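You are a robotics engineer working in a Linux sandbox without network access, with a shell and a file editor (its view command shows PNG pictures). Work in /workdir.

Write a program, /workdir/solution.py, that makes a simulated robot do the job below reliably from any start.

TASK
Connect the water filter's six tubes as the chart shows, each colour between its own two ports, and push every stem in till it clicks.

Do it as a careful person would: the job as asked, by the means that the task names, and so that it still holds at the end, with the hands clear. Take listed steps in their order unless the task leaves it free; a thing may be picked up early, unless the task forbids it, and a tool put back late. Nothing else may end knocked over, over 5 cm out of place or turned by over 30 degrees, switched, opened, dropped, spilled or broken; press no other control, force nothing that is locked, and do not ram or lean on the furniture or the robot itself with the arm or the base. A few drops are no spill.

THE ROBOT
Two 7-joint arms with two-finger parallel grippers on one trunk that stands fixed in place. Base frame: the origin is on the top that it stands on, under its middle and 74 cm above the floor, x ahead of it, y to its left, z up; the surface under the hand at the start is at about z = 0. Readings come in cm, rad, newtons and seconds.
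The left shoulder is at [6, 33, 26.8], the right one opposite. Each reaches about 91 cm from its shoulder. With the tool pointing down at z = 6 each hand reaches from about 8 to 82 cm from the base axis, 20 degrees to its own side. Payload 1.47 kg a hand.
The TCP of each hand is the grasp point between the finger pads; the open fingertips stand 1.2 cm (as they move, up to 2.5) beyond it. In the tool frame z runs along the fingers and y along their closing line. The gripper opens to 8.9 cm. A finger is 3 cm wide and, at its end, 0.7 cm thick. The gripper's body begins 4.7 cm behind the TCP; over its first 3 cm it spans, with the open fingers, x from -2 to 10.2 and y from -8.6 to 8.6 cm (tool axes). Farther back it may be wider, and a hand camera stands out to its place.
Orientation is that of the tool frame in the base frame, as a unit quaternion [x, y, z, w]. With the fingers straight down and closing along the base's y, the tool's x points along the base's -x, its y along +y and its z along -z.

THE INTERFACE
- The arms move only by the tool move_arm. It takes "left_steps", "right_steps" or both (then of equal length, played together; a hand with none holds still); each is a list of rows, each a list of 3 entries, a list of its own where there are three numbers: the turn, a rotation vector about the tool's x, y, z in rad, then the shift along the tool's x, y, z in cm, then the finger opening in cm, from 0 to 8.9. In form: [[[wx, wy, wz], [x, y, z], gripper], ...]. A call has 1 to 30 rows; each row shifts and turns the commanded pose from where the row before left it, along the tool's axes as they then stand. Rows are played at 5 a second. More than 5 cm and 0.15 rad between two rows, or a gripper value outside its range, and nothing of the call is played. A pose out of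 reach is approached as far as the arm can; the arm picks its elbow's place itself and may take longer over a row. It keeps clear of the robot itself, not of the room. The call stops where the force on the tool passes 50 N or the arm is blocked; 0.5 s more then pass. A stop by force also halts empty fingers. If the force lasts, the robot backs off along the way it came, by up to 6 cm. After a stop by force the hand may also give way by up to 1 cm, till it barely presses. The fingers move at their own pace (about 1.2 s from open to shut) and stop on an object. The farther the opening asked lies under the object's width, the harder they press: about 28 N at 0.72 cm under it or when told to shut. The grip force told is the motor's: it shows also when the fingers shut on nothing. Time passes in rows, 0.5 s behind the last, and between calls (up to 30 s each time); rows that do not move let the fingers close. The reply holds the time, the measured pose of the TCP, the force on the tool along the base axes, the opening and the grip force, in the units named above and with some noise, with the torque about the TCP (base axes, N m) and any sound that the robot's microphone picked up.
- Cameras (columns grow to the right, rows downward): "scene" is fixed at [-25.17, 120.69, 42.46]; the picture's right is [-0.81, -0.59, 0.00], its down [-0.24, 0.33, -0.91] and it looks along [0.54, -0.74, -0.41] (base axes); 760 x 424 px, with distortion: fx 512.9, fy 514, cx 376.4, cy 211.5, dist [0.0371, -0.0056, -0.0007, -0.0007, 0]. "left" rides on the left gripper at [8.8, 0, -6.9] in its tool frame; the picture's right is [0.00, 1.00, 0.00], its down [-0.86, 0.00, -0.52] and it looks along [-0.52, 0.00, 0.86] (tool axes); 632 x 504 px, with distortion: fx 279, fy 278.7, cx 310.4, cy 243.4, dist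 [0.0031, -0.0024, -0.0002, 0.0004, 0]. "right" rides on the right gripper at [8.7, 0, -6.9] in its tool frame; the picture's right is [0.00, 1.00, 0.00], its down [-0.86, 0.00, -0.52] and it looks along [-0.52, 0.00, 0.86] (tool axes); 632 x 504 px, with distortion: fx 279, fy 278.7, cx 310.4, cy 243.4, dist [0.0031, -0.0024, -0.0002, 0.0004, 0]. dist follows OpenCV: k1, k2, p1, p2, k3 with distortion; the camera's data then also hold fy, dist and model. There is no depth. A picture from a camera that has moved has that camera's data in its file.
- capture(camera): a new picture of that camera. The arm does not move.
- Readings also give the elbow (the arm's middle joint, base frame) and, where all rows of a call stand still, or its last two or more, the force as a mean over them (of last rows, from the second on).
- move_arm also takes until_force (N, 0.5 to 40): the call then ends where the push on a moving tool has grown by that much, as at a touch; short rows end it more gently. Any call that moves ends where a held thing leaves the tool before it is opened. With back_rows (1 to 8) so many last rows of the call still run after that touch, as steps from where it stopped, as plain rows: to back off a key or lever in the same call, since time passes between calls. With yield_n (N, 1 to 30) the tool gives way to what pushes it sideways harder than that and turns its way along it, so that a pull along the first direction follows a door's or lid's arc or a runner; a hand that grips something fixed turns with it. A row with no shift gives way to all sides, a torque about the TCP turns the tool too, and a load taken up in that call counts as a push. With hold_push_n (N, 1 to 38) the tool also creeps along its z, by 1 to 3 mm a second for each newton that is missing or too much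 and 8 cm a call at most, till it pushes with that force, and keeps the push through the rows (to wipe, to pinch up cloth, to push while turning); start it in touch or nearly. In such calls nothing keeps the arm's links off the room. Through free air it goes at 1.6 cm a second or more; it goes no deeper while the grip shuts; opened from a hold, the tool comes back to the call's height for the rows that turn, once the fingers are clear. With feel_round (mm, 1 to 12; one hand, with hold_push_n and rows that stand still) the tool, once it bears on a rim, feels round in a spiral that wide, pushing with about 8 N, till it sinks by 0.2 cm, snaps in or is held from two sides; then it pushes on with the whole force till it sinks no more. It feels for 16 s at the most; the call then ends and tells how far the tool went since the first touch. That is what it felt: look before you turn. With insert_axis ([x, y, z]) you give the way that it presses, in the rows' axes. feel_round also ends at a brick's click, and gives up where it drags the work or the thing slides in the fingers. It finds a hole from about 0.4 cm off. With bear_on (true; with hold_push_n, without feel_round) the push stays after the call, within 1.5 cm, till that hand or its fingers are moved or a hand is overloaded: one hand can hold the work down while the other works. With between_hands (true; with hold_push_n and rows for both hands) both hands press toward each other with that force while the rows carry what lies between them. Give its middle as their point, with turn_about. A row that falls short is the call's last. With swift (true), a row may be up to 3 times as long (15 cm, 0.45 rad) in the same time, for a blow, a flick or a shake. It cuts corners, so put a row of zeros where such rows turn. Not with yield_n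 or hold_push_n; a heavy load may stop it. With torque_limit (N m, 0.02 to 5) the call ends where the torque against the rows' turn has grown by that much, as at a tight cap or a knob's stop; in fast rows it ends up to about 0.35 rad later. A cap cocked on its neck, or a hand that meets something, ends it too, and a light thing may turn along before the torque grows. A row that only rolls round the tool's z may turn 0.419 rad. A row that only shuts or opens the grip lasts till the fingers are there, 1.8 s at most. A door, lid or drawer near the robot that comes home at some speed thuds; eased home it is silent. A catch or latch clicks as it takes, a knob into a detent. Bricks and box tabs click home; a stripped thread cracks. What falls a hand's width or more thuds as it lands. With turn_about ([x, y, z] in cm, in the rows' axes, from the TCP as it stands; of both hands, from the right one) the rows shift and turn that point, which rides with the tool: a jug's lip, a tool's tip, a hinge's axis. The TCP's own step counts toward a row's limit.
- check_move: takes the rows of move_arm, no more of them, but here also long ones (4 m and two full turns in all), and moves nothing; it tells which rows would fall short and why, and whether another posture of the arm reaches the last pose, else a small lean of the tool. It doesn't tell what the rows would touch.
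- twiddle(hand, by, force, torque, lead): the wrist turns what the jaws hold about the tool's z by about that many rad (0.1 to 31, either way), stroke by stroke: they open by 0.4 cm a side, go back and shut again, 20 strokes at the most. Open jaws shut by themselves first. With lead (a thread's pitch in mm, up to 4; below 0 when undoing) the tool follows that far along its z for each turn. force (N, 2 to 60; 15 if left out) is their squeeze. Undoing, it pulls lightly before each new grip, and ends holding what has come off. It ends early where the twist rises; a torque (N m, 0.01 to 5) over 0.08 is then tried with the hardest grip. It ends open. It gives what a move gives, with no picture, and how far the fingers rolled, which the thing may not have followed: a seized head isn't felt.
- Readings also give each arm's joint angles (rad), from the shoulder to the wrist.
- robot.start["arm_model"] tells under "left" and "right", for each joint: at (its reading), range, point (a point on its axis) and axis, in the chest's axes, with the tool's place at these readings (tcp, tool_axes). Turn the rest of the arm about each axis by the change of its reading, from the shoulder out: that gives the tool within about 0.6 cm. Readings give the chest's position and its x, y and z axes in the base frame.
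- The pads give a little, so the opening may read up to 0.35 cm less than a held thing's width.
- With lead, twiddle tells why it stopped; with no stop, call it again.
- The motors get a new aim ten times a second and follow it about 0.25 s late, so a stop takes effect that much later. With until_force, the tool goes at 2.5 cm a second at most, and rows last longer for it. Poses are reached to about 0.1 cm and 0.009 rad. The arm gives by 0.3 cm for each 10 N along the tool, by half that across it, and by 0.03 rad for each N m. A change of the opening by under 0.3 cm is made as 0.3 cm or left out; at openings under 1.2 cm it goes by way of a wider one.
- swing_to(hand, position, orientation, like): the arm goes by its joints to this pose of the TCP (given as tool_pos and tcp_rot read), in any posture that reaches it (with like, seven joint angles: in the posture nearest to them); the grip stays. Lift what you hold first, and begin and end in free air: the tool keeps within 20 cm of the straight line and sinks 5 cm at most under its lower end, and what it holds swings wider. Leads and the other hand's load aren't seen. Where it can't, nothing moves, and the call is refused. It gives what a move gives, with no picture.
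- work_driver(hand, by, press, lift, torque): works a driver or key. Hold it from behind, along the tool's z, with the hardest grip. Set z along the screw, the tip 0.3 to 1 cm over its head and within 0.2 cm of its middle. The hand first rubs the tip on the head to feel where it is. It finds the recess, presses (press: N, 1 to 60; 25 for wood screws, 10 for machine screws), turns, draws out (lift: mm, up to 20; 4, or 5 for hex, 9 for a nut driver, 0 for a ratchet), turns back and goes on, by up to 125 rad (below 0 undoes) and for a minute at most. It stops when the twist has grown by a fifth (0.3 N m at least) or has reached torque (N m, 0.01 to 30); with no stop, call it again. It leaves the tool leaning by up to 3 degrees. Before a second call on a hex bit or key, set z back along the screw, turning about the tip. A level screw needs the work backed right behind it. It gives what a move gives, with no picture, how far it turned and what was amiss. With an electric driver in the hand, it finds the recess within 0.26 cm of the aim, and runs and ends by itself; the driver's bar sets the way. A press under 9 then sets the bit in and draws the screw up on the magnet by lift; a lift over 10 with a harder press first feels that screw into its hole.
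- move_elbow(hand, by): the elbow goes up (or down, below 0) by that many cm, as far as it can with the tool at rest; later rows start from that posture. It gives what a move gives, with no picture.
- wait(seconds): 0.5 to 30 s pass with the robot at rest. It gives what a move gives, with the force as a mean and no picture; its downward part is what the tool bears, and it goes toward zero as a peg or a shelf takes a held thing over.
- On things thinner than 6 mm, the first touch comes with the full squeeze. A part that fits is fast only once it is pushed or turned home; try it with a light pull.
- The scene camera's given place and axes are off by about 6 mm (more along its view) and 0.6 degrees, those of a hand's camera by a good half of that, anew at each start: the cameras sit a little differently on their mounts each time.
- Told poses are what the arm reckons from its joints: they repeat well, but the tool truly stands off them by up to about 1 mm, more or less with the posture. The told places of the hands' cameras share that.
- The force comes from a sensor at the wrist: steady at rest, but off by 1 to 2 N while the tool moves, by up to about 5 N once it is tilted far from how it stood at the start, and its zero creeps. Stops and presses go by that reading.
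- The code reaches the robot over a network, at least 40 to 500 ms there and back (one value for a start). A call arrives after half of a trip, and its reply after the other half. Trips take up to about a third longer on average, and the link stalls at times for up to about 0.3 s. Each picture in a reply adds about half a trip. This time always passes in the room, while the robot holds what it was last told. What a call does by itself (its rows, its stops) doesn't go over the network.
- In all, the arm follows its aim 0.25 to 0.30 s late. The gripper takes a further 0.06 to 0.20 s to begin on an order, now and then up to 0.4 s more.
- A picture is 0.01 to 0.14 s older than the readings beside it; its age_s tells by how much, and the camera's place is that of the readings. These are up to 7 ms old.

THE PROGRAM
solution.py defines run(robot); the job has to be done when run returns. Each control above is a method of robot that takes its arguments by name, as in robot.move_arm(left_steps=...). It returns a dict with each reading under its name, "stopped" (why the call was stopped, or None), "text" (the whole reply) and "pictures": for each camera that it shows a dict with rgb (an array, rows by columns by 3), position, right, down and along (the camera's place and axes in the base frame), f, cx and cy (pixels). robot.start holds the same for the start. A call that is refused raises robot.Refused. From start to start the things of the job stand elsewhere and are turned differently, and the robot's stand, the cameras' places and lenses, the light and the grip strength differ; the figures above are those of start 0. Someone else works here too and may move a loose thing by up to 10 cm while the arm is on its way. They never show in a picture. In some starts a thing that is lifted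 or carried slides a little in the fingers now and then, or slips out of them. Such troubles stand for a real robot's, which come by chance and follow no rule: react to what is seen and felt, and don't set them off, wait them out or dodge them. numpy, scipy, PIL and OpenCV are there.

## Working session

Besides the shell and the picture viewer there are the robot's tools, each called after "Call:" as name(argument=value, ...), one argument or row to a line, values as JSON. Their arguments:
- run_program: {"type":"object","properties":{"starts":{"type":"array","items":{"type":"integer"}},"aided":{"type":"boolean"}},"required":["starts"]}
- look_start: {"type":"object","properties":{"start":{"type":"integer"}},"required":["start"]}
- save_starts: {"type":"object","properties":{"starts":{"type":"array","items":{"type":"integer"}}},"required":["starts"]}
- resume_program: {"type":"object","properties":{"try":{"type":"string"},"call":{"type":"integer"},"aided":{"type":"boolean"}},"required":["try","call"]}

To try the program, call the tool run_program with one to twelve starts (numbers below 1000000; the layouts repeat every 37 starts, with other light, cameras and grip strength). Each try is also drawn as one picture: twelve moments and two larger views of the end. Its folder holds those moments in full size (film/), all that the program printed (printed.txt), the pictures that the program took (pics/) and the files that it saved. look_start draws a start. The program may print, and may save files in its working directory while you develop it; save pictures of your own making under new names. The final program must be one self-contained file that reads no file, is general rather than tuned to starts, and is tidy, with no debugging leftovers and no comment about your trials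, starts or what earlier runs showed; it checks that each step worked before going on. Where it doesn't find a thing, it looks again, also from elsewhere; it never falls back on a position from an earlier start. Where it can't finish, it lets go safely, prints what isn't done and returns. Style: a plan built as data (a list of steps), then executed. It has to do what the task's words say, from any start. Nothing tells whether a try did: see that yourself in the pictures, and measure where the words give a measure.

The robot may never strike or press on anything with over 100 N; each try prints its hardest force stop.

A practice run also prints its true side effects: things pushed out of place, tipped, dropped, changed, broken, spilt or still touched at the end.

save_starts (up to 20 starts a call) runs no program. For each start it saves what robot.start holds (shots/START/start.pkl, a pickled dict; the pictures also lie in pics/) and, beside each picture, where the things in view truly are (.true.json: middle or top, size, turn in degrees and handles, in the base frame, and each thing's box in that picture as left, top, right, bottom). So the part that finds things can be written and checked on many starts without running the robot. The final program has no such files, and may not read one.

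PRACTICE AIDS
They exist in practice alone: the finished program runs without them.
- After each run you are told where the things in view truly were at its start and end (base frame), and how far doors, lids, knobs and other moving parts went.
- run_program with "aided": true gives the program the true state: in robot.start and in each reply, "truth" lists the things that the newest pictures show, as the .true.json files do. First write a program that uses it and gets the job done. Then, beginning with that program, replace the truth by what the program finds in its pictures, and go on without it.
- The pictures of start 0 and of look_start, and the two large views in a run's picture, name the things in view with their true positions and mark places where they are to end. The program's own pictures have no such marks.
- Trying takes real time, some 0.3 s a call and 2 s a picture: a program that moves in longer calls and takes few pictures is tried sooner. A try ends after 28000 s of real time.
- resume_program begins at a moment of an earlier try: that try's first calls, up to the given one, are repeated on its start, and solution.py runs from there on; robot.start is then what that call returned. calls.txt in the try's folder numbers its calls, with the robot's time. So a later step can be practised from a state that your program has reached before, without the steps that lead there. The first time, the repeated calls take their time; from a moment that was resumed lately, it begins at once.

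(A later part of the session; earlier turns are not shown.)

```bash
cd /workdir && ls && wc -l src/*.py dev/*.py && cat mk.sh && cat src/a_head.py src/b_kin.py src/c_view.py
```

```text
an.py
dev
ds.py
lib.py
mk.sh
mock.py
montage.py
pics
runs
sh.py
shots
solution.py
src
src_old1
src_old2
start0
t1.py
t10.py
t11.py
t12.py
t13.py
t14.py
t15.py
t16.py
t17.py
t18.py
t19.py
t2.py
t20.py
t21.py
t3.py
t4.py
t5.py
t6.py
t7.py
t8.py
t9.py
tr.py
v
vis.py
   122 src/a_head.py
    97 src/b_kin.py
   105 src/c_view.py
   113 src/d_board.py
   171 src/e_tubes.py
   198 src/h_room.py
   105 src/i_arm.py
   249 src/j_grasp.py
    62 src/k_push.py
   306 src/m_job.py
    90 dev/aid.py
    73 dev/base.py
    44 dev/body.py
    11 dev/e1.py
    20 dev/e2.py
    18 dev/e3.py
    15 dev/e4.py
    35 dev/e5.py
    22 dev/e6.py
    16 dev/e7.py
    16 dev/e8.py
    19 dev/h.py
    64 dev/kin.py
     2 dev/r1.py
    12 dev/r2.py
     7 dev/r3.py
     2 dev/r4.py
  1994 total
#!/bin/bash
cd /workdir; cat src/[a-y]_*.py dev/aid.py "$@" > solution.py; python3 -c "import ast;ast.parse(open('/workdir/solution.py').read())"
"""Connects the six tubes of the water filter with the left hand.

Lengths are in cm, angles in rad and forces in N. A pose is a 4 x 4 matrix in the base frame.
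A plug's frame has its origin at the stem's tip and its z along the stem, outward.
"""
from collections import namedtuple
from itertools import islice

import cv2
import numpy as np
from scipy import ndimage
from scipy.optimize import least_squares
from scipy.spatial import cKDTree
from scipy.spatial.transform import Rotation as Rot

# The chart: each tube's colour and its two ports, in the order in which they are connected.
CHART = [
    ("green", "membrane in", "carbon out"),
    ("white", "polisher out", "faucet"),
    ("blue", "membrane pure", "polisher in"),
    ("yellow", "carbon in", "sediment out"),
    ("black", "drain", "membrane waste"),
    ("red", "sediment in", "supply"),
]

# The board's ports in its own frame: x toward the chart, y toward the supply.
PORTS = {
    "supply": (3.0, 20.5), "faucet": (-4.0, -20.5), "drain": (6.0, -20.5),
    "sediment in": (-8.6, 12.5), "sediment out": (8.6, 12.5),
    "carbon out": (-8.6, 5.0), "carbon in": (8.6, 5.0),
    "membrane in": (-8.6, -3.8), "membrane waste": (8.6, -1.7), "membrane pure": (8.6, -5.9),
    "polisher in": (-8.6, -12.6), "polisher out": (8.6, -12.6),
}
CARTRIDGES = [(12.5, 2.65), (5.0, 2.65), (-3.8, 3.2), (-12.6, 2.65)]  # y and radius
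CARTRIDGE_HALF = 6.85
BOARD_HALF, BOARD_TOP, PORT_TOP, POST_RADIUS, BORE_RADIUS = (12.5, 25.0), 1.1, 6.25, 0.9, 0.345
CHART_WIDTH, CHART_HEIGHT, CHART_LEAN = 42.0, 30.4, np.radians(29.6)
STEM, PLUG, STEM_RADIUS, SLEEVE_RADIUS, TUBE_RADIUS = 1.6, 4.4, 0.32, 0.7, 0.32
LENGTHS = {"red": 22, "yellow": 18, "green": 18, "blue": 26, "black": 26, "white": 22}
STANDS_UP = 20  # a shorter tube carries its own weight
UP = np.array([0.0, 0.0, 1.0])


class Trouble(Exception):
    """A step did not work."""


# ---------------------------------------------------------------- geometry

def unit(v):
    v = np.asarray(v, float)
    return v / np.maximum(np.linalg.norm(v, axis=-1, keepdims=True), 1e-9)


def heading(angle):
    """The level direction at this angle from the base's x."""
    return np.stack([np.cos(angle), np.sin(angle), np.zeros_like(angle)], -1)


def rotation(vector):
    return Rot.from_rotvec(vector).as_matrix()


def pose(R, p):
    R, p = np.asarray(R, float), np.asarray(p, float)
    T = np.zeros(np.broadcast_shapes(R.shape[:-2], p.shape[:-1]) + (4, 4))
    T[..., :3, :3], T[..., :3, 3], T[..., 3, 3] = R, p, 1
    return T


def frame(origin, z, x):
    """The pose with this z and with its x as near to the given one as can be."""
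    z = unit(z)
    y = unit(np.cross(z, x))
    return pose(np.stack(np.broadcast_arrays(np.cross(y, z), y, z), -1), origin)


def shifted(T, v):
    return pose(T[..., :3, :3], T[..., :3, 3] + v)


def place(T, points):
    """Points given in the frames T, in the base frame."""
    return points @ np.swapaxes(T[..., :3, :3], -1, -2) + T[..., None, :3, 3]


def angle_between(a, b):
    return np.arccos(np.clip((unit(a) * unit(b)).sum(-1), -1, 1))


def across(direction):
    """Two directions square to the given one and to each other."""
    direction = np.asarray(direction, float)
    other = np.where(np.abs(direction[..., 2:]) < 0.9, UP, [1.0, 0.0, 0.0])
    first = unit(np.cross(direction, other))
    return first, np.cross(direction, first)


def to_segment(p, a, b):
    """Distance of the points p from the line piece a-b."""
    ab = b - a
    t = np.clip(((p - a) * ab).sum(-1) / (ab * ab).sum(-1), 0, 1)
    return np.linalg.norm(p - a - t[..., None] * ab, axis=-1)


def to_box(p, low, high):
    """Distance of the points p from a box, below zero inside it."""
    out = np.maximum(np.asarray(low) - p, p - np.asarray(high))
    return np.linalg.norm(np.maximum(out, 0), axis=-1) + np.minimum(out.max(-1), 0)


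def rear(plugs):
    return plugs[..., :3, 3] - PLUG * plugs[..., :3, 2]


def resampled(line, step):
    """The same line with its points evenly spaced, about a step apart."""
    along = np.r_[0, np.cumsum(np.linalg.norm(np.diff(line, axis=0), axis=1))]
    at = np.linspace(0, along[-1], max(2, int(round(along[-1] / step)) + 1))
    return np.stack([np.interp(at, along, column) for column in line.T], 1)


# ---------------------------------------------------------------- the arm's build

def turns(axis, angles):
    """Rotation matrices about one axis by many angles."""
    k = np.array([[0, -axis[2], axis[1]], [axis[2], 0, -axis[0]], [-axis[1], axis[0], 0]])
    a = np.asarray(angles)[..., None, None]
    return np.eye(3) + np.sin(a) * k + (1 - np.cos(a)) * (k @ k)


class Kinematics:
    """The left arm's joints and links, for many postures at once."""

    def __init__(self, start):
        model = start["arm_model"]["left"]
        axes, origin = np.array(start["chest axes"]).T, np.array(start["chest position"])
        self.at = np.array(model["at"])
        self.low, self.high = np.array(model["range"]).T
        self.points = np.array(model["point"]) @ axes.T + origin
        self.axes = np.array([unit(a) for a in model["axis"]]) @ axes.T
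        self.tool = pose(Rot.from_matrix(axes @ np.array(model["tool_axes"]).T).as_matrix(),
                         axes @ np.array(model["tcp"]) + origin)

    def forward(self, q):
        """Tool poses, joint points and joint axes of the postures q."""
        n = len(q)
        R, t = np.tile(np.eye(3), (n, 1, 1)), np.zeros((n, 3))
        points, axes = np.empty((n, 7, 3)), np.empty((n, 7, 3))
        for i in range(7):
            points[:, i], axes[:, i] = R @ self.points[i] + t, R @ self.axes[i]
            R = R @ turns(self.axes[i], q[:, i] - self.at[i])
            t = points[:, i] - R @ self.points[i]
        T = np.tile(np.eye(4), (n, 1, 1))
        T[:, :3, :3], T[:, :3, 3] = R, t
        return T @ self.tool, points, axes

    def solve(self, goals, q, rounds=40, ease=0.3):
        """Postures for the goal poses, starting from q, and which of them reach."""
        q = np.array(q, float)
        for k in range(rounds + 1):
            T, points, axes = self.forward(q)
            turn = Rot.from_matrix(goals[:, :3, :3] @ T[:, :3, :3].transpose(0, 2, 1)).as_rotvec()
            miss = np.c_[(goals[:, :3, 3] - T[:, :3, 3]) / 30, turn]
            if k == rounds:
                return q, np.linalg.norm(miss, axis=1) < 0.006
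            J = np.concatenate([np.cross(axes, T[:, None, :3, 3] - points) / 30, axes], 2)
            push = np.maximum(self.low + 0.6 - q, 0) - np.maximum(q - self.high + 0.6, 0)
            push[:, [1, 2]] -= 0.15 * q[:, [1, 2]]
            push *= ease * (k < rounds - 2)
            rest = miss - np.einsum("nij,ni->nj", J, push)
            gram = J.transpose(0, 2, 1) @ J + 0.001 * np.eye(6)
            step = push + (J @ np.linalg.solve(gram, rest[..., None]))[..., 0]
            step /= np.maximum(1, np.abs(step).max(1, keepdims=True) / 0.5)
            q = np.clip(q + step, self.low + 0.08, self.high - 0.08)

    def seeds(self, goals):
        """Elbow-up first guesses for each goal, one for each way to hold the wrist."""
        wrist = goals[:, :3, 3] - 25 * goals[:, :3, 2] - self.points[0]
        heading = -np.arctan2(wrist[:, 1], wrist[:, 0])
        ways = [(j5, j6, j7) for j5, j6 in ((0, 1.4), (1.6, 1.2), (-1.6, 1.2), (0, -0.6)) for j7 in (-2, 0, 2)]
        q = np.tile([[0, -0.2, 0, 2.1, *w] for w in ways], (len(goals), 1, 1))
        q[:, :, 0] = np.clip(heading, -2.6, 2.6)[:, None]
        return q

    def slack(self, q):
        """How far the nearest joint is from its stop."""
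        return np.minimum(q - self.low, self.high - q).min(-1)


FINGERTIP, FINGER_HALF, FINGER_BALLS = 2.5, 1.5, 28


def hand_balls(width):
    """Balls (x, y, z, radius) that fill the hand, in the tool frame, those of the fingers first."""
    w = width / 2
    tip = FINGERTIP - 1.3 * (width / 8.9) ** 3
    balls = []
    for side in (-1, 1):
        balls += [(x, side * (w + 0.35), tip - 0.3, 0.36) for x in (-1.2, -0.4, 0.4, 1.2)]
        balls += [(x, side * (w + 0.35), tip - 0.85, 0.36) for x in (-1.15, 1.15)]
        balls += [(x, side * (w + 0.65), tip - z, 0.68) for x in (-0.85, 0.85) for z in (1.6, 2.6, 3.8, 5.2)]
    for side in (-1, 1):
        balls += [(0, side * (w + 2.4), tip - 5.9, 1.0), (0, side * (0.75 * w + 4.7), tip - 7.4, 1.1)]
        balls += [(x, side * y, -5.8, 1.2) for x in (-1.5, 1.5) for y in (1.4, 4.1)]
        balls += [(0, side * 2.6, -7.8, 3.0), (0, side * 1.9, -10.5, 3.5), (0, side * 1.2, -13.2, 4.0)]
        balls += [(-4.7, side * 0.8, z, 1.4) for z in (-9.4, -11.3)]
    balls += [(9.4, 0, -8.5, 2.2), (7, 0, -10.4, 0.9), (5, 0, -11.8, 0.9)]
    balls += [(0, 0, -17.3, 4.4), (0, 0, -21, 4.7), (0, 0, -25, 5.2), (0, 0, -29.5, 5.6)]
    return np.array(balls)


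def arm_balls(points, axes):
    """Middles and radii of balls along the wrist and the forearm of each posture."""
    elbow, wrist, pivot = points[:, 3], points[:, 5], axes[:, 5]
    middles = [wrist - 4 * pivot, wrist + 4 * pivot] + [wrist + t * (elbow - wrist) for t in (0.25, 0.5, 0.75, 1)]
    return np.stack(middles, 1), np.array([6, 6, 8, 7.5, 7.5, 8])


# ---------------------------------------------------------------- pictures

# For each colour, where log(red / green), log(green / blue) and the lightness begin to fit, fit and end to.
ANY = (-9, -8, 8, 9)
COLOURS = {
    "red": ((0.3, 0.6, 8, 9), (-0.4, -0.2, 0.5, 0.8), ANY),
    "green": ((-9, -8, -0.35, -0.1), (-0.05, 0.2, 8, 9), ANY),
    "blue": ((-9, -8, -0.15, 0.05), (-9, -8, -0.35, -0.12), ANY),
    "yellow": ((-0.1, 0.05, 0.36, 0.52), (0.45, 0.8, 8, 9), ANY),
    "white": ((-0.15, -0.06, 0.09, 0.2), (-0.2, -0.08, 0.14, 0.3), (0.3, 0.65, 8, 9)),
    "black": ((-0.35, -0.15, 0.22, 0.42), (-0.35, -0.15, 0.3, 0.5), (-9, -8, 0.36, 0.62)),
    "stem": ((-0.2, -0.1, 0.12, 0.3), (-0.25, -0.1, 0.2, 0.45), (0.15, 0.45, 8, 9)),
}


def camera_pose(picture):
    """Where the camera is told to be."""
    return pose(Rot.from_matrix(np.array([picture["right"], picture["down"], picture["along"]]).T).as_matrix(),
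                picture["position"])


class View:
    """A picture with the place it was taken from."""

    def __init__(self, picture, width, mount, correction, white):
        self.rgb = picture["rgb"].astype(np.float32) / np.float32(white)
        self.tone = np.log(cv2.GaussianBlur(self.rgb, (0, 0), 0.6) + 15)
        self.maps = {}
        self.focus = np.array([picture["f"], picture["fy"]])
        self.centre = np.array([picture["cx"], picture["cy"]])
        self.dist = np.array(picture["dist"], float)
        self.told, self.width = camera_pose(picture), width
        self.tool = self.told @ np.linalg.inv(mount)
        self.correct(correction)
        self.open = self.past_hand()

    def past_hand(self):
        """A mask of the pixels that look past the hand's own fingers and body."""
        mask = np.zeros(self.rgb.shape[:2], np.uint8)
        mask[2:-2, 2:-2] = 1
        w = self.width / 2
        tip = FINGERTIP - 1.3 * (self.width / 8.9) ** 3
        parts = [[(x, y, z) for x, z in ((2.5, -4.5), (-2.5, -4.5), (4.2, -7.5)) for y in (-5.6, 5.6)]]
        for side in (-1, 1):
            for near, far, low, high in ((-0.08, 0.8, -1.2, 0.08), (-0.08, 1.45, -6.5, -0.9)):
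                parts.append([(x, side * (w + y), tip + z) for x in (-1.6, 1.6) for y in (near, far) for z in (low, high)])
            parts.append([(x, side * (w + y), tip + z) for x in (-1.6, 1.6)
                          for y, z in ((1.3, -3.8), (5.4, -6.4), (5.4, -8.5), (0, -8.5))])
        for corners in parts:
            pixels, _ = self.project(place(self.tool, np.array(corners)))
            cv2.fillConvexPoly(mask, cv2.convexHull(np.round(pixels).astype(np.int32)), 0)
        return mask.astype(np.float32)

    def likeness(self, colour):
        """A map of how much each pixel has this colour, from 0 to 1."""
        if colour not in self.maps:
            red, green, blue = np.moveaxis(np.log(cv2.GaussianBlur(self.rgb, (0, 0), 0.8) + 5), -1, 0)
            light = np.exp(green - np.percentile(green[self.open > 0], 75))
            ramps = zip((red - green, green - blue, light), COLOURS[colour])
            self.maps[colour] = np.prod([np.interp(x, edges, (0, 1, 1, 0)) for x, edges in ramps], 0).astype(np.float32)
        return self.maps[colour]

    def correct(self, correction):
        self.pose = self.told @ correction
        self.eye = self.pose[:3, 3]

    def project(self, points):
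        """Pixels and depths of points."""
        local = (points - self.eye) @ self.pose[:3, :3]
        depth = np.maximum(local[..., 2], 0.5)
        x, y = np.clip(local[..., 0] / depth, -2, 2), np.clip(local[..., 1] / depth, -2, 2)
        k1, k2, p1, p2, k3 = self.dist
        r2 = x * x + y * y
        radial = 1 + r2 * (k1 + r2 * (k2 + r2 * k3))
        bent = np.stack([x * radial + 2 * p1 * x * y + p2 * (r2 + 2 * x * x),
                         y * radial + p1 * (r2 + 2 * y * y) + 2 * p2 * x * y], -1)
        return bent * self.focus + self.centre, depth

    def shows(self, pixels, margin=0):
        """Whether the pixels are in the picture and not behind the hand, by this margin."""
        mask = cv2.erode(self.open, np.ones((2 * margin, 2 * margin))) if margin else self.open
        return sample(mask, pixels) > 0.99

    def rays(self, pixels):
        """Directions in which the pixels look."""
        matrix = np.array([[self.focus[0], 0, self.centre[0]], [0, self.focus[1], self.centre[1]], [0, 0, 1]])
        flat = cv2.undistortPoints(np.asarray(pixels, float).reshape(-1, 1, 2), matrix, self.dist)[:, 0]
        return unit(np.c_[flat, np.ones(len(flat))] @ self.pose[:3, :3].T).reshape(np.shape(pixels)[:-1] + (3,))


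def sample(image, pixels):
    """The image's values at any array of pixels."""
    flat = np.asarray(pixels, np.float32).reshape(-1, 2)
    padded = np.resize(flat, (-(-len(flat) // 1024), 1024, 2))
    values = cv2.remap(image, padded, None, cv2.INTER_LINEAR, borderMode=cv2.BORDER_REPLICATE)
    return values.reshape((-1,) + image.shape[2:])[:len(flat)].reshape(np.shape(pixels)[:-1] + image.shape[2:])


def level_grid(low, high, step, z):
    """Points on a level plane, as an array of x by y by 3."""
    x, y = np.meshgrid(np.arange(low[0], high[0] + step / 2, step), np.arange(low[1], high[1] + step / 2, step),
                       indexing="ij")
    return np.stack([x, y, np.full_like(x, z)], -1)
```

```bash
cd /workdir && cat src/d_board.py src/e_tubes.py
```

```text
# ---------------------------------------------------------------- finding the board

def bore_likeness(view, grid):
    """How much each point of a level grid looks like the middle of an empty port."""
    step = grid[1, 0, 0] - grid[0, 0, 0]
    pixels, _ = view.project(grid)
    grey = sample(view.rgb.mean(2), pixels)
    n = int(round(0.68 / step))
    radius = np.hypot(*np.mgrid[-n:n + 1, -n:n + 1]) * step
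    disc = (radius <= 0.68).astype(np.float32)
    disc /= disc.sum()
    ideal = ndimage.gaussian_filter(np.clip((radius - BORE_RADIUS) / step + 0.5, 0, 1), 0.06 / step)
    ideal = (ideal - (ideal * disc).sum()).astype(np.float32)
    mean = cv2.filter2D(grey, -1, disc)
    spread = np.maximum(cv2.filter2D(grey * grey, -1, disc) - mean * mean, 0) + 9
    likeness = cv2.filter2D(grey, -1, ideal * disc) / np.sqrt(spread * (ideal * ideal * disc).sum())
    return likeness * view.shows(pixels)


def board_pose(x, y, z, yaw):
    return pose(rotation(UP * yaw), [x, y, z])


def port_points(board):
    return place(board, np.array([(x, y, PORT_TOP) for x, y in PORTS.values()]))


def find_board(view):
    """The board's rough pose from one picture that shows all of it, or None."""
    step, layout = 0.1, np.array(list(PORTS.values()))
    grid = level_grid((5, 5), (60, 90), step, PORT_TOP)
    likeness = ndimage.maximum_filter(np.clip(bore_likeness(view, grid), 0, 1) ** 2, 5)
    best = (0, None)
    for yaw in np.radians(np.arange(-25, 25, 0.5)):
        offsets = np.round(layout @ rotation(UP * yaw)[:2, :2].T / step).astype(int)
        total = sum(np.roll(likeness, -offset, (0, 1)) for offset in offsets)
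        i, j = np.unravel_index(total.argmax(), total.shape)
        if total[i, j] > best[0]:
            best = (total[i, j], (*grid[i, j, :2], 0, yaw))
    return np.array(best[1]) if best[0] > 5.5 else None


def find_bore(view, port, reach):
    """The pixel of a port's middle, looked for within reach of where it should be, or None."""
    step, margin = 0.05, 14
    grid = level_grid(port - reach - margin * step, port + reach + margin * step, step, port[2])
    likeness = bore_likeness(view, grid)[margin:-margin, margin:-margin]
    i, j = np.unravel_index(likeness.argmax(), likeness.shape)
    if likeness[i, j] < 0.85 or min(i, j) < 1 or max(i, j) > min(likeness.shape) - 2:
        return None
    finer = [(a - c) / (2 * (a - 2 * b + c)) for a, b, c in (likeness[i - 1:i + 2, j], likeness[i, j - 1:j + 2])]
    return view.project(grid[i + margin, j + margin] + step * np.array([*finer, 0]))[0]


def calibrate(views, rough):
    """The board's pose and the camera's true seat on the hand, from the ports as seen from several sides."""
    values = np.r_[rough, np.zeros(6)]

    def apply(values):
        correction = pose(rotation(values[7:]), values[4:7])
        for view in views:
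            view.correct(correction)
        return board_pose(*values[:4]), correction

    def misses(values):
        ports = port_points(apply(values)[0])
        seen = [view.project(ports[k])[0] - pixel for view, k, pixel in sightings]
        return np.concatenate(seen + [values[2:3] / 0.1, values[4:7] / 1.0, values[7:] / 0.03])

    for reach in (1.5, 0.4):
        ports = port_points(apply(values)[0])
        sightings = [(view, k, find_bore(view, port, reach)) for view in views for k, port in enumerate(ports)]
        sightings = [s for s in sightings if s[2] is not None]
        if len(sightings) < 4 * len(views):
            raise Trouble("too few ports are seen")
        fit = least_squares(misses, values, loss="cauchy", f_scale=reach + 0.1, x_scale="jac")
        values = fit.x
    if np.median(np.abs(fit.fun)) > 0.6:
        raise Trouble("the pictures of the ports do not agree")
    return apply(values)




def chart_pose(x, y, yaw):
    """The chart's frame: at the middle of its foot, x up its face and z out of it."""
    lean = rotation([0, CHART_LEAN - np.pi / 2, 0])
    return pose(turns(UP, yaw) @ lean, np.stack([x, y, np.full_like(x, 0.6)], -1))


def find_chart(view, board):
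    """The pose of the chart's stand beyond the board, from its pale outline against the table."""
    pale = 1 - np.clip((view.rgb[..., 0] - view.rgb[..., 2]) / (view.rgb[..., 0] + 10) / 0.3, 0, 1)
    half = CHART_WIDTH / 2
    edge = [(0, y, 0) for y in np.linspace(-half, half, 24)] + [(x, y, 0) for y in (-half, half) for x in range(1, 13)]
    inward = [(1, 0, 0)] * 24 + [(0, 1, 0)] * 12 + [(0, -1, 0)] * 12
    best = np.r_[place(board, np.array([[16, 0, 0]]))[0, :2], 0]
    for reach, steps in (((5, 12, 0.2), (26, 41, 17)), ((0.6, 1.0, 0.03), (9, 9, 9))):
        tried = best + np.stack(np.meshgrid(*[np.linspace(-r, r, n) for r, n in zip(reach, steps)]), -1).reshape(-1, 3)
        charts = chart_pose(*tried.T)
        inside, outside = [view.project(place(charts, edge + way * np.array(inward)))[0] for way in (0.5, -0.6)]
        scores = ((sample(pale, inside) - sample(pale, outside)) * view.shows(inside) * view.shows(outside)).sum(1)
        best = tried[scores.argmax()]
    if scores.max() < 10:
        raise Trouble("the chart's stand is not seen")
    return chart_pose(*best)


def white_of(view, board):
    """The camera's colour cast, from the bare metal of the board."""
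    pixels, _ = view.project(place(board, np.array([(x, y, BOARD_TOP) for x in range(-11, 12) for y in (-24, -23, 23, 24)])))
    grey = np.median(sample(view.rgb, pixels)[view.shows(pixels)], 0)
    return grey / grey[1]


# ---------------------------------------------------------------- finding tubes and plugs

UNSEEN = 0.25                        # what a part counts that a picture can't show
ROUGH = (0.4, 0.4, 0.4, 0.15, 0.15)  # how far a plug may be from a first guess


def contrast(view, a, b):
    """How unlike the picture is at two sets of pixels, from 0 to 1."""
    difference = np.sqrt(np.square(sample(view.tone, a) - sample(view.tone, b)).sum(-1))
    return difference / (difference + 0.25)


def tube_evidence(view, colour, middles, ways):
    """How much it looks as if a tube passed through these points along these directions."""
    centre, _ = view.project(middles)
    edge = view.project(middles + TUBE_RADIUS * unit(np.cross(ways, middles - view.eye)))[0] - centre
    flank = 1.2 * edge + 1.6 * unit(edge)
    stands_out = np.minimum(contrast(view, centre, centre + flank), contrast(view, centre, centre - flank))
    return np.where(view.shows(centre), sample(view.likeness(colour), centre) * stands_out, UNSEEN)


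# Points of a plug's outline: place along it, place across it, how far a slanting view moves the point
# along it, the outline's outward normal (along, across), weight, and whether it belongs to the stem.
OUTLINE = np.array(
    [(s, side * STEM_RADIUS, 0, 0, side, 0.7, 1) for s in (-0.25, -0.6, -0.95) for side in (-1, 1)]
    + [(s, side * 0.68, 0, 0, side, 1.0, 0) for s in (-1.9, -2.5, -3.1, -3.75) for side in (-1, 1)]
    + [(s, side * TUBE_RADIUS, 0, 0, side, 0.6, 0) for s in (-4.9, -5.5) for side in (-1, 1)]
    + [(0, side * 0.1, 0.28, 1, 0, 0.7, 1) for side in (-1, 1)]
    + [(-STEM, side * 0.48, 0.48, 1, 0, 1.2, 0) for side in (-1, 1)]
    + [(-4.25, side * 0.53, -0.3, -0.7, side * 0.7, 0.6, 0) for side in (-1, 1)])


def plug_evidence(view, colour, tips, ways, blur, held=False):
    """How well the picture shows plugs with these tips and directions, judged blur pixels off their outline."""
    along, aside, slant, out_along, out_aside, weight, stem = OUTLINE.T[..., None]
    rays = unit(tips - 2.2 * ways - view.eye)
    sides, facing = unit(np.cross(ways, rays))[:, None], (ways * rays).sum(1)[:, None, None]
    axis = tips[:, None] + (along + slant * np.abs(facing)) * ways[:, None]
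    outline, depth = view.project(axis + aside * sides)
    forward = np.cross(rays[:, None], sides)
    normal = unit(view.project(axis + aside * sides + 0.1 * (out_along * forward + out_aside * sides))[0] - outline)
    inner = outline - normal * np.minimum(blur, 0.3 * view.focus[0] / depth)[..., None]
    deep = view.project(axis + 0.4 * aside * sides - 0.35 * out_along * ways[:, None])[0]
    like = np.where(stem[:, 0], sample(view.likeness("stem"), deep), sample(view.likeness(colour), deep))
    evidence = (0.15 + 0.85 * like) * contrast(view, inner, outline + blur * normal)
    if not held:
        evidence = np.where(view.shows(outline), evidence, UNSEEN)
    return evidence @ weight[:, 0] / weight.sum()


def plug_score(views, colour, tips, ways, blur):
    """The evidence of all the pictures together; it is nothing under the table and a little better low down."""
    seen = np.exp(np.mean([np.log(0.05 + plug_evidence(view, colour, tips, ways, blur)) for view in views], 0)) - 0.05
    heights = tips[:, 2:] - ways[:, 2:] * [STEM, PLUG] - SLEEVE_RADIUS
    return seen - np.interp(heights, (-2, -0.05, 0, 2), (0.5, 0, 0, 0.015)).sum(1)


def fit_plug(views, colour, plug, reach, score=plug_score, rounds=14, count=160):
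    """The best plug frame near the given one, and its score.

    reach tells how far to look: along the frame's three axes, then in tilts toward its x and its y.
    """
    random = np.random.default_rng(0)
    mean, spread = np.zeros(5), np.diag(np.square(reach))
    for blur in np.geomspace(2.6, 1.1, rounds):
        tried = random.multivariate_normal(mean, spread, count, method="cholesky")
        tried[0] = mean
        ways = unit(np.c_[tried[:, 3:], np.ones(count)]) @ plug[:3, :3].T
        tips = place(plug, tried[:, :3] - 2.5 * UP) + 2.5 * ways
        scores = score(views, colour, tips, ways, blur)
        best = tried[np.argsort(0.002 * np.square(tried / reach).sum(1) - scores)[:count // 8]]
        spread = 0.3 * spread + 0.7 * (best - mean).T @ (best - mean) / len(best) + 1e-9 * np.eye(5)
        mean = best.mean(0)
    return frame(tips[0], ways[0], plug[:3, 0]), scores[0]


def shown_by(view, colour, plug):
    """How well one picture shows a plug at this frame."""
    return plug_evidence(view, colour, plug[None, :3, 3], plug[None, :3, 2], 1.4)[0]


def fit_held(view, colour, hold):
    """The hold, corrected by how the plug is seen to sit between the fingers, and its score."""
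    plug, score = fit_plug([view], colour, view.tool @ hold, (0.01, 0.06, 0.25, 0.005, 0.05),
                           lambda views, *plugs: plug_evidence(views[0], *plugs, held=True))
    return np.linalg.inv(view.tool) @ plug, score


def trace(views, colour, room, start, way, length, sag=0.0, beam=220):
    """The likeliest courses of a tube from a point on, best first, and how well each is seen."""
    bends = np.array([(0, 0)] + [(r * np.cos(a), r * np.sin(a)) for r, shift in ((0.11, 0), (0.25, 0.5))
                                 for a in (np.arange(6) + shift) * np.pi / 3])
    lines, ways, totals = start[None, None], way[None], np.zeros(1)
    for _ in range(int(round(length))):
        first, second = across(ways)
        new = unit(ways[:, None] + bends[:, :1] * first[:, None] + bends[:, 1:] * second[:, None]).reshape(-1, 3)
        parent = np.repeat(np.arange(len(ways)), len(bends))
        points = lines[parent, -1] + new * length / round(length)
        seen = np.mean([np.log(0.08 + tube_evidence(view, colour, points, new)) for view in views], 0)
        total = totals[parent] + seen - 5 * np.tile((bends ** 2).sum(1), len(ways)) - sag * points[:, 2]
        order = np.argsort(-total)[:4 * beam]
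        total[order] += 2 * np.clip(room.distance(points[order]) - 0.1, -1, 0)
        order = order[np.argsort(-total[order])]
        cells = np.round(points[order] / 0.3 + new[order]) @ [1, 1e3, 1e6]
        keep = order[np.sort(np.unique(cells, return_index=True)[1])[:beam]]
        lines, ways, totals = np.concatenate([lines[parent[keep]], points[keep, None]], 1), new[keep], total[keep]
    return lines, np.exp(totals / round(length))


def plug_at_end(views, colour, lines, seen):
    """The plug that ends one of these courses of a tube: its frame, its score and the course."""
    ways = unit(lines[:, -1] - lines[:, -3])
    slides = np.arange(-1.2, 1.3, 0.4)
    tips = lines[:, -1, None] + (PLUG - 2.0 + slides[:, None]) * ways[:, None]
    scores = plug_score(views, colour, tips.reshape(-1, 3), np.repeat(ways, len(slides), 0), 2.2).reshape(len(lines), -1)
    i, j = np.unravel_index((scores * seen[:, None] ** 2).argmax(), scores.shape)
    plug, score = fit_plug(views, colour, frame(tips[i, j], ways[i], across(ways[i])[0]), ROUGH)
    return plug, score, np.r_[lines[i, :-2], np.linspace(rear(plug), plug[:3, 3], 5)], seen[i]


def plug_candidates(views, colour, room):
    """Rough frames of what may be a plug of this colour, best first."""
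    blobs = []
    for view in views:
        like, scale = view.likeness(colour), view.focus[0] / view.eye[2]
        blobs.append((cv2.GaussianBlur(like, (0, 0), 0.5 * scale) - cv2.GaussianBlur(like, (0, 0), 1.3 * scale)) * view.open)
    middles, heights = [], np.r_[0.7, np.arange(1.3, 15, 0.5)]
    for view, blob in zip(views, blobs):
        rows, columns = np.nonzero((blob == ndimage.maximum_filter(blob, 7)) & (blob > 0.17))
        if len(rows):
            rays = view.rays(np.c_[columns, rows])
            points = view.eye + rays[:, None] * ((heights - view.eye[2]) / np.minimum(rays[:, 2:], -0.2))[..., None]
            pixels = [other.project(points)[0] for other in views]
            agree = np.mean([np.where(other.shows(p), sample(b, p), 0.1) for other, b, p in zip(views, blobs, pixels)], 0)
            agree = agree - 0.004 * heights - (room.distance(points) < 0.2)
            best = agree.argmax(1)
            middles += [(agree[k, h], *points[k, h]) for k, h in enumerate(best) if agree[k, h] > 0.1]
    if not middles:
        return []
    middles = np.array(sorted(middles, reverse=True)[:40])[:, 1:]
    ways = unit(np.concatenate([heading(np.radians(np.arange(0, 360, step))) + rise * UP
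                                for rise, step in ((0, 12), (0.5, 20), (-0.5, 20), (1.3, 30), (-1.3, 30))]))
    tips = middles[:, None] + 3.0 * ways
    scores = plug_score(views, colour, tips.reshape(-1, 3), np.tile(ways, (len(middles), 1)), 2.2).reshape(len(middles), -1)
    found = []
    for i in np.argsort(-scores.max(1)):
        j = scores[i].argmax()
        if all(np.linalg.norm(tips[i, j] - other[:3, 3]) > 2 for other in found):
            found.append(frame(tips[i, j], ways[j], UP))
    return found


def find_tube(views, colour, room):
    """A loose tube's plugs that are seen well, and its course, or None."""
    best = (0.5, None)
    for rough in plug_candidates(views, colour, room)[:5]:
        plug, score = fit_plug(views, colour, rough, ROUGH, rounds=10, count=96)
        if score < 0.36:
            continue
        lines, seen = trace(views, colour, room, rear(plug), -plug[:3, 2], LENGTHS[colour] + 1.6, sag=0.02, beam=120)
        other, other_score, line, seen = plug_at_end(views, colour, lines, seen)
        merit = (score * max(other_score, UNSEEN) * seen ** 2) ** 0.25
        note("    candidate", colour, plug, score, other_score, seen, merit)
        if merit > best[0]:
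            plugs = [room.settled(p) for p, s in ((plug, score), (other, other_score)) if s > 0.36]
            best = (merit, (plugs, resampled(np.r_[[plug[:3, 3]], line], 0.5)))
        if merit > 0.58:
            break
    return best[1]
```

```bash
cd /workdir && cat src/h_room.py src/i_arm.py
```

```text
# ---------------------------------------------------------------- what stands in the arm's way

# Boxes in the board's frame to keep out of: the parts and the chart of the work place next to this one.
NEXT_BENCH = [((-13.5, -110, 0), (0, -45.8, 4.8)), ((-6, -110, 0), (12, -46.1, 9)), ((15, -110, 0), (45, -50.5, 29))]


def to_cylinder(radial, axial):
    return np.hypot(np.maximum(radial, 0), np.maximum(axial, 0)) + np.minimum(np.maximum(radial, axial), 0)


def arch(start, start_way, end, end_way, length):
    """A smooth line of this length that leaves start one way and comes to end another."""
    t = np.linspace(0, 1, 41)[:, None]
    lines = [(1 - t) ** 3 * start + 3 * (1 - t) ** 2 * t * (start + pull * start_way)
             + 3 * (1 - t) * t ** 2 * (end - pull * end_way) + t ** 3 * end
             for pull in np.linspace(0.15, 0.9, 31) * length]
    misses = [abs(np.linalg.norm(np.diff(line, axis=0), axis=1).sum() - length) for line in lines]
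    return resampled(lines[int(np.argmin(misses))], 0.5)


def reach_of(outlet, length):
    """Points all over the room in which a tube may stand or hang that is plugged in at one end."""
    bends = np.linspace(0.05, 0.5 if length < STANDS_UP else 2.3, 7)[:, None, None, None]
    along = np.linspace(0.1, 1, 10)[:, None, None] * bends
    ways = heading(np.radians(np.arange(0, 360, 20)))
    return outlet + (length + PLUG) / bends * (np.sin(along) * UP + (1 - np.cos(along)) * ways)


class Room:
    """The firm things round the board, and the tubes, which give way."""

    def __init__(self, board, chart):
        self.board, self.chart = board, chart
        self.ports = dict(zip(PORTS, port_points(board)))
        self.filled = set()
        self.tubes = {}

    def outlet(self, port):
        """Where the tube leaves a plug that sits in this port."""
        return self.ports[port] + UP * (PLUG - STEM)

    def distance(self, points):
        """How far the points are from anything firm."""
        local = place(np.linalg.inv(self.board), points)
        x, y, z = np.moveaxis(local, -1, 0)
        found = [z, to_box(local, (-BOARD_HALF[0], -BOARD_HALF[1], -1), (*BOARD_HALF, BOARD_TOP))]
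        for middle, radius in CARTRIDGES:
            found.append(to_cylinder(np.hypot(y - middle, z - BOARD_TOP - 0.1 - radius) - radius, np.abs(x) - CARTRIDGE_HALF))
        for name, (px, py) in PORTS.items():
            top = PORT_TOP + (PLUG - STEM) * (name in self.filled)
            found.append(to_cylinder(np.hypot(x - px, y - py) - POST_RADIUS, z - top))
        half = CHART_WIDTH / 2 + 0.5
        found.append(to_box(place(np.linalg.inv(self.chart), points), (-20, -half, -25), (CHART_HEIGHT + 0.5, half, 0.5)))
        found += [to_box(local, low, high) for low, high in NEXT_BENCH]
        found += [to_segment(points, 0 * UP, 70 * UP) - 3, to_box(points, (-12, -5, 0), (6, 5, 14))]  # the robot's trunk
        return np.min(found, 0)

    def settled(self, plug):
        """The plug's frame, level and lying on the table or the board where it is seen to be nearly so."""
        middle, way = plug[:3, 3] - 3 * plug[:3, 2], plug[:3, 2]
        for floor in (0, BOARD_TOP):
            lying = middle * [1, 1, 0] + UP * (floor + SLEEVE_RADIUS)
            if abs(way[2]) < 0.12 and middle[2] < lying[2] + 0.3 and 0.6 < self.distance(lying[None])[0] < 0.75:
                way = unit(way * [1, 1, 0])
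                return frame(lying + 3 * way, way, plug[:3, 0])
        return shifted(plug, UP * max(0, SLEEVE_RADIUS + 1.3 * abs(way[2]) - middle[2]))

    def brushing(self, middles, radii, tubes):
        """How deep balls reach into the given tubes, summed over the tubes."""
        total = np.zeros(middles.shape[:-2])
        for line in tubes:
            gap = cKDTree(line).query(middles, distance_upper_bound=10)[0] - radii - TUBE_RADIUS
            total += np.clip(0.8 - gap.min(-1), 0, None)
        return total

    def others(self, colour):
        return [line for name, line in self.tubes.items() if name != colour]


class Planner:
    """Judges poses and paths of the hand, and finds postures for them."""

    def __init__(self, kinematics, room):
        self.kinematics, self.room = kinematics, room

    def hand_room(self, poses, width):
        """What the hand has to spare at each pose; the fingers may come closer to things than its body."""
        balls = hand_balls(width)
        gaps = self.room.distance(place(poses, balls[:, :3])) - balls[:, 3]
        return np.minimum(gaps[..., :FINGER_BALLS].min(-1), gaps[..., FINGER_BALLS:].min(-1) - 0.5)

    def hand_brushing(self, poses, width, tubes):
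        balls = hand_balls(width)
        return self.room.brushing(place(poses, balls[:, :3]), balls[:, 3], tubes)

    def arm_room(self, q):
        """What the arm has to spare in each posture, from the room and from itself."""
        T, points, axes = self.kinematics.forward(q)
        middles, radii = arm_balls(points, axes)
        spare = (self.room.distance(middles) - radii).min(-1)
        hand = hand_balls(3.0)[FINGER_BALLS - 2:]
        middles = np.concatenate([place(T, hand[:, :3]), middles[:, :2]], 1)
        radii = np.r_[hand[:, 3], radii[:2]]
        shoulder, pivot, elbow = points[:, None, 0], axes[:, None, 1], points[:, None, 2]
        for a, b, radius in ((shoulder * [1, 1, 0], shoulder, 7.5), (shoulder - 7 * pivot, shoulder + 7 * pivot, 7),
                             (shoulder, elbow, 7)):
            spare = np.minimum(spare, (to_segment(middles, a, b) - radius - radii).min(-1))
        return spare

    def arm_hides(self, q, sights):
        """The share of the lines of sight, each given as points along it, that pass through the arm."""
        shoulder, _, elbow, _, wrist = self.kinematics.forward(q[None])[1][0, :5]
        links = ((shoulder * [1, 1, 0], shoulder), (shoulder, elbow), (elbow, wrist))
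        return np.mean(np.min([to_segment(sights, a, b).min(-1) for a, b in links], 0) < 7)

    def strain(self, q):
        """A price for postures near the joints' stops, near things or with a straight wrist or elbow."""
        slack, spare = self.kinematics.slack(q), self.arm_room(q)
        price = (6 * np.maximum(0.6 - slack, 0) ** 2 + 0.05 * np.maximum(4 - spare, 0) ** 2
                 + 6 * np.maximum(0.4 - np.abs(q[:, 5]), 0) + 3 * np.maximum(0.8 - q[:, 3], 0) + (q[:, 5] < 0))
        return np.where((slack < 0.2) | (spare < 0.5), np.inf, price)

    def postures(self, paths, near, lead=0):
        """For each path of poses: the best postures along it and their price.

        They are sought at the pose numbered lead, and followed from there to both ends.
        """
        seeds = self.kinematics.seeds(paths[:, lead])
        seeds = np.concatenate([seeds, np.tile(near, (len(paths), 1, 1))], 1)
        owner = np.repeat(np.arange(len(paths)), seeds.shape[1])
        q, reached = self.kinematics.solve(paths[owner, lead], seeds.reshape(-1, 7))
        price = np.where(reached, self.strain(q), np.inf)
        track = np.repeat(q[:, None], paths.shape[1], 1)
        steps = [(k, k - 1) for k in range(lead + 1, paths.shape[1])] + [(k, k + 1) for k in range(lead - 1, -1, -1)]
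        for k, before in steps:
            live = np.flatnonzero(np.isfinite(price))
            if len(live) == 0:
                break
            q, reached = self.kinematics.solve(paths[owner[live], k], track[live, before], rounds=8, ease=0.15)
            smooth = np.abs(q - track[live, before]).max(1) < 0.9
            price[live] = np.where(reached & smooth, np.maximum(price[live], self.strain(q)), np.inf)
            track[live, k] = q
        price = (price + 0.06 * np.abs(track[:, 0] - near).sum(1)).reshape(len(paths), -1)
        best = price.argmin(1) + np.arange(len(paths)) * seeds.shape[1]
        return track[best], price.min(1)

    def ranked(self, paths, prices, near, lead=0, batch=40):
        """Yields (price, number, postures) of the paths that the arm can follow, roughly cheapest first."""
        order = [k for k in np.argsort(prices) if np.isfinite(prices[k])]
        found = []
        while order or found:
            if order and (not found or prices[order[0]] < found[0][0] - 0.5):
                some, order = order[:batch], order[batch:]
                tracks, strains = self.postures(paths[some], near, lead)
                found += [(prices[k] + s, k, t) for k, s, t in zip(some, strains, tracks) if np.isfinite(s)]
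                found.sort(key=lambda entry: entry[:2])
            else:
                yield found.pop(0)

    def swing_price(self, a, b, width, tubes, lowest):
        """A price for going straight from posture a to b by the joints."""
        q = np.linspace(a, b, int(np.abs(b - a).max() / 0.07) + 2)
        poses = self.kinematics.forward(q)[0]
        for spare, wanted in ((self.hand_room(poses, width), 3), (self.arm_room(q), 2), (poses[:, 2, 3] - lowest, 0)):
            if spare.min() < min(wanted, *(end - 0.2 * abs(end) - 0.1 for end in spare[[0, -1]])):
                return np.inf
        brushing = self.hand_brushing(poses, width + 2, tubes)
        return np.abs(b - a).max() + 10 * max(0, brushing.max() - max(brushing[0], brushing[-1]))

    def route(self, a, b, width, tubes, lowest=0.0):
        """Postures to pass through from a to b, b last, or None."""
        direct = self.swing_price(a, b, width, tubes, lowest)
        if direct < np.abs(b - a).max() + 0.5:
            return [b]
        ends = []
        for q in (a, b):
            here = self.kinematics.forward(q[None])[0][0]
            moves = [UP * 8, UP * 16, UP * 26, UP * 8 - 8 * here[:3, 2], UP * 20 - 5 * here[:3, 2],
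                     UP * 15 + [8, 8, 0]]
            lifted, reached = self.kinematics.solve(shifted(here, np.array(moves)), np.tile(q, (len(moves), 1)), 20)
            ends.append([q] + list(lifted[reached]))
        away = [self.swing_price(a, q, width, tubes, lowest) for q in ends[0]]
        back = [self.swing_price(q, b, width, tubes, lowest) for q in ends[1]]
        best = (direct, [b])
        for p, first in zip(ends[0], away):
            for q, last in zip(ends[1], back):
                high = (p + q) / 2
                high[1:4] = -0.5, 0, 1.6
                for middle in ([], [high]):
                    stops = [p, *middle, q]
                    if first + last + np.abs(np.diff(stops, axis=0)).max(1).sum() < best[0]:
                        price = first + last + sum(self.swing_price(u, v, width, tubes, lowest)
                                                   for u, v in zip(stops, stops[1:]))
                        if price < best[0]:
                            best = (price, [s for s in stops if s is not a and s is not b] + [b])
        return best[1] if np.isfinite(best[0]) else None


# ---------------------------------------------------------------- moving the arm

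def tool_pose(reply, hand="left"):
    return pose(Rot.from_quat(reply[hand + "_tcp_rot"]).as_matrix(), reply[hand + "_tool_pos"])


def rows_through(start, poses, width, stride, turn=0.12):
    """Rows for move_arm that go straight from pose to pose, stride cm at most each."""
    rows = []
    for goal in poses:
        spin = Rot.from_matrix(start[:3, :3].T @ goal[:3, :3]).as_rotvec()
        way = goal[:3, 3] - start[:3, 3]
        n = max(1, int(np.ceil(max(np.linalg.norm(way) / stride, np.linalg.norm(spin) / turn))))
        rows += [[(spin / n).tolist(), (way @ start[:3, :3] @ rotation(spin * k / n) / n).tolist(), width]
                 for k in range(n)]
        start = goal
    return rows


class Arm:
    """The left arm, its gripper and its camera."""

    def __init__(self, robot):
        self.robot, self.reply = robot, robot.start
        self.kinematics = Kinematics(robot.start)
        self.aim = self.pose
        self.opening = float(np.clip(self.reply["left_width"], 0, 8.9))
        self.mount = np.linalg.inv(self.pose) @ camera_pose(robot.start["pictures"]["left"])
        self.correction, self.white, self.view = np.eye(4), 1, None
        self.sounds = ""

    pose = property(lambda self: tool_pose(self.reply))
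    joints = property(lambda self: np.array(self.reply["left_joint angles"]))
    width = property(lambda self: self.reply["left_width"])
    force = property(lambda self: np.array(self.reply.get("left_mean force", self.reply["left_wrist_force"])))

    def call(self, name, **arguments):
        self.reply = getattr(self.robot, name)(**arguments)
        self.sounds += " " + str(self.reply.get("heard", ""))
        return self.reply["stopped"]

    def still(self, n):
        return [[[0, 0, 0], [0, 0, 0], self.opening]] * n

    def glide(self, poses, stride=3.0, turn=0.12, rest=0, **options):
        """Moves straight through the poses. Tells whether it came to the last without a stop."""
        rows = rows_through(self.aim, poses, self.opening, stride, turn) + self.still(rest)
        for first in range(0, len(rows), 30):
            if self.call("move_arm", left_steps=rows[first:first + 30], **options):
                self.aim = self.pose
                return False
        self.aim = poses[-1]
        if "out of reach" in self.reply["text"]:
            self.aim = self.pose
            return np.linalg.norm(self.pose[:3, 3] - poses[-1][:3, 3]) < 0.3
        return True

    def nudge(self, way, stride=3.0, **options):
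        return self.glide([shifted(self.aim, way)], stride, **options)

    def swing(self, q, goal=None):
        """Goes by the joints to a posture, or to the goal pose in a posture like it."""
        way = self.kinematics.forward(np.linspace(self.joints, q, 13))[0]
        goal, line = way[-1] if goal is None else goal, way[:, :3, 3]
        if to_segment(line, line[0], line[-1] + 1e-6).max() > 16 or line[:, 2].min() < line[[0, -1], 2].min() - 4:
            return self.swing_straight((self.joints + q) / 2, way[:7]) and self.swing_straight(q, np.r_[way[6:-1], [goal]])
        return self.swing_straight(q, np.r_[way[:-1], [goal]])

    def swing_straight(self, q, way):
        goal = way[-1]
        try:
            stopped = self.call("swing_to", hand="left", position=goal[:3, 3].tolist(),
                                orientation=Rot.from_matrix(goal[:3, :3]).as_quat().tolist(), like=q.tolist())
        except self.robot.Refused:
            return self.glide(way[2::2], 4.0, 0.14)
        self.aim = self.pose if stopped else goal
        return not stopped

    def grip(self, opening):
        if opening != self.opening or abs(self.width - opening) > 0.3:
            self.opening = opening
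            self.call("move_arm", left_steps=self.still(1))

    def rest(self, seconds=0.5):
        self.call("wait", seconds=seconds)

    def look(self, after=0.5):
        self.rest(after)
        picture = self.robot.capture(camera="left")["pictures"]["left"]
        self.view = View(picture, self.width, self.mount, self.correction, self.white)
        return self.view

    def viewpoint(self, eye, target, foot):
        """Tool poses that put the camera at eye and show the target above the fingers, the picture's foot as given."""
        along = unit(np.subtract(target, eye))
        camera = frame(eye, along, np.cross(foot, along)) @ pose(rotation([-0.28, 0, 0]), np.zeros(3))
        return camera @ np.linalg.inv(self.mount @ self.correction)

    def park_other_hand(self):
        here = tool_pose(self.reply, "right")
        high = pose(here[:3, :3], [here[0, 3] - 4, here[1, 3], 45])
        rows = rows_through(here, [high, pose(here[:3, :3], [30, -32, 45])], 8.9, 4.5)
        self.call("move_arm", right_steps=rows)
```

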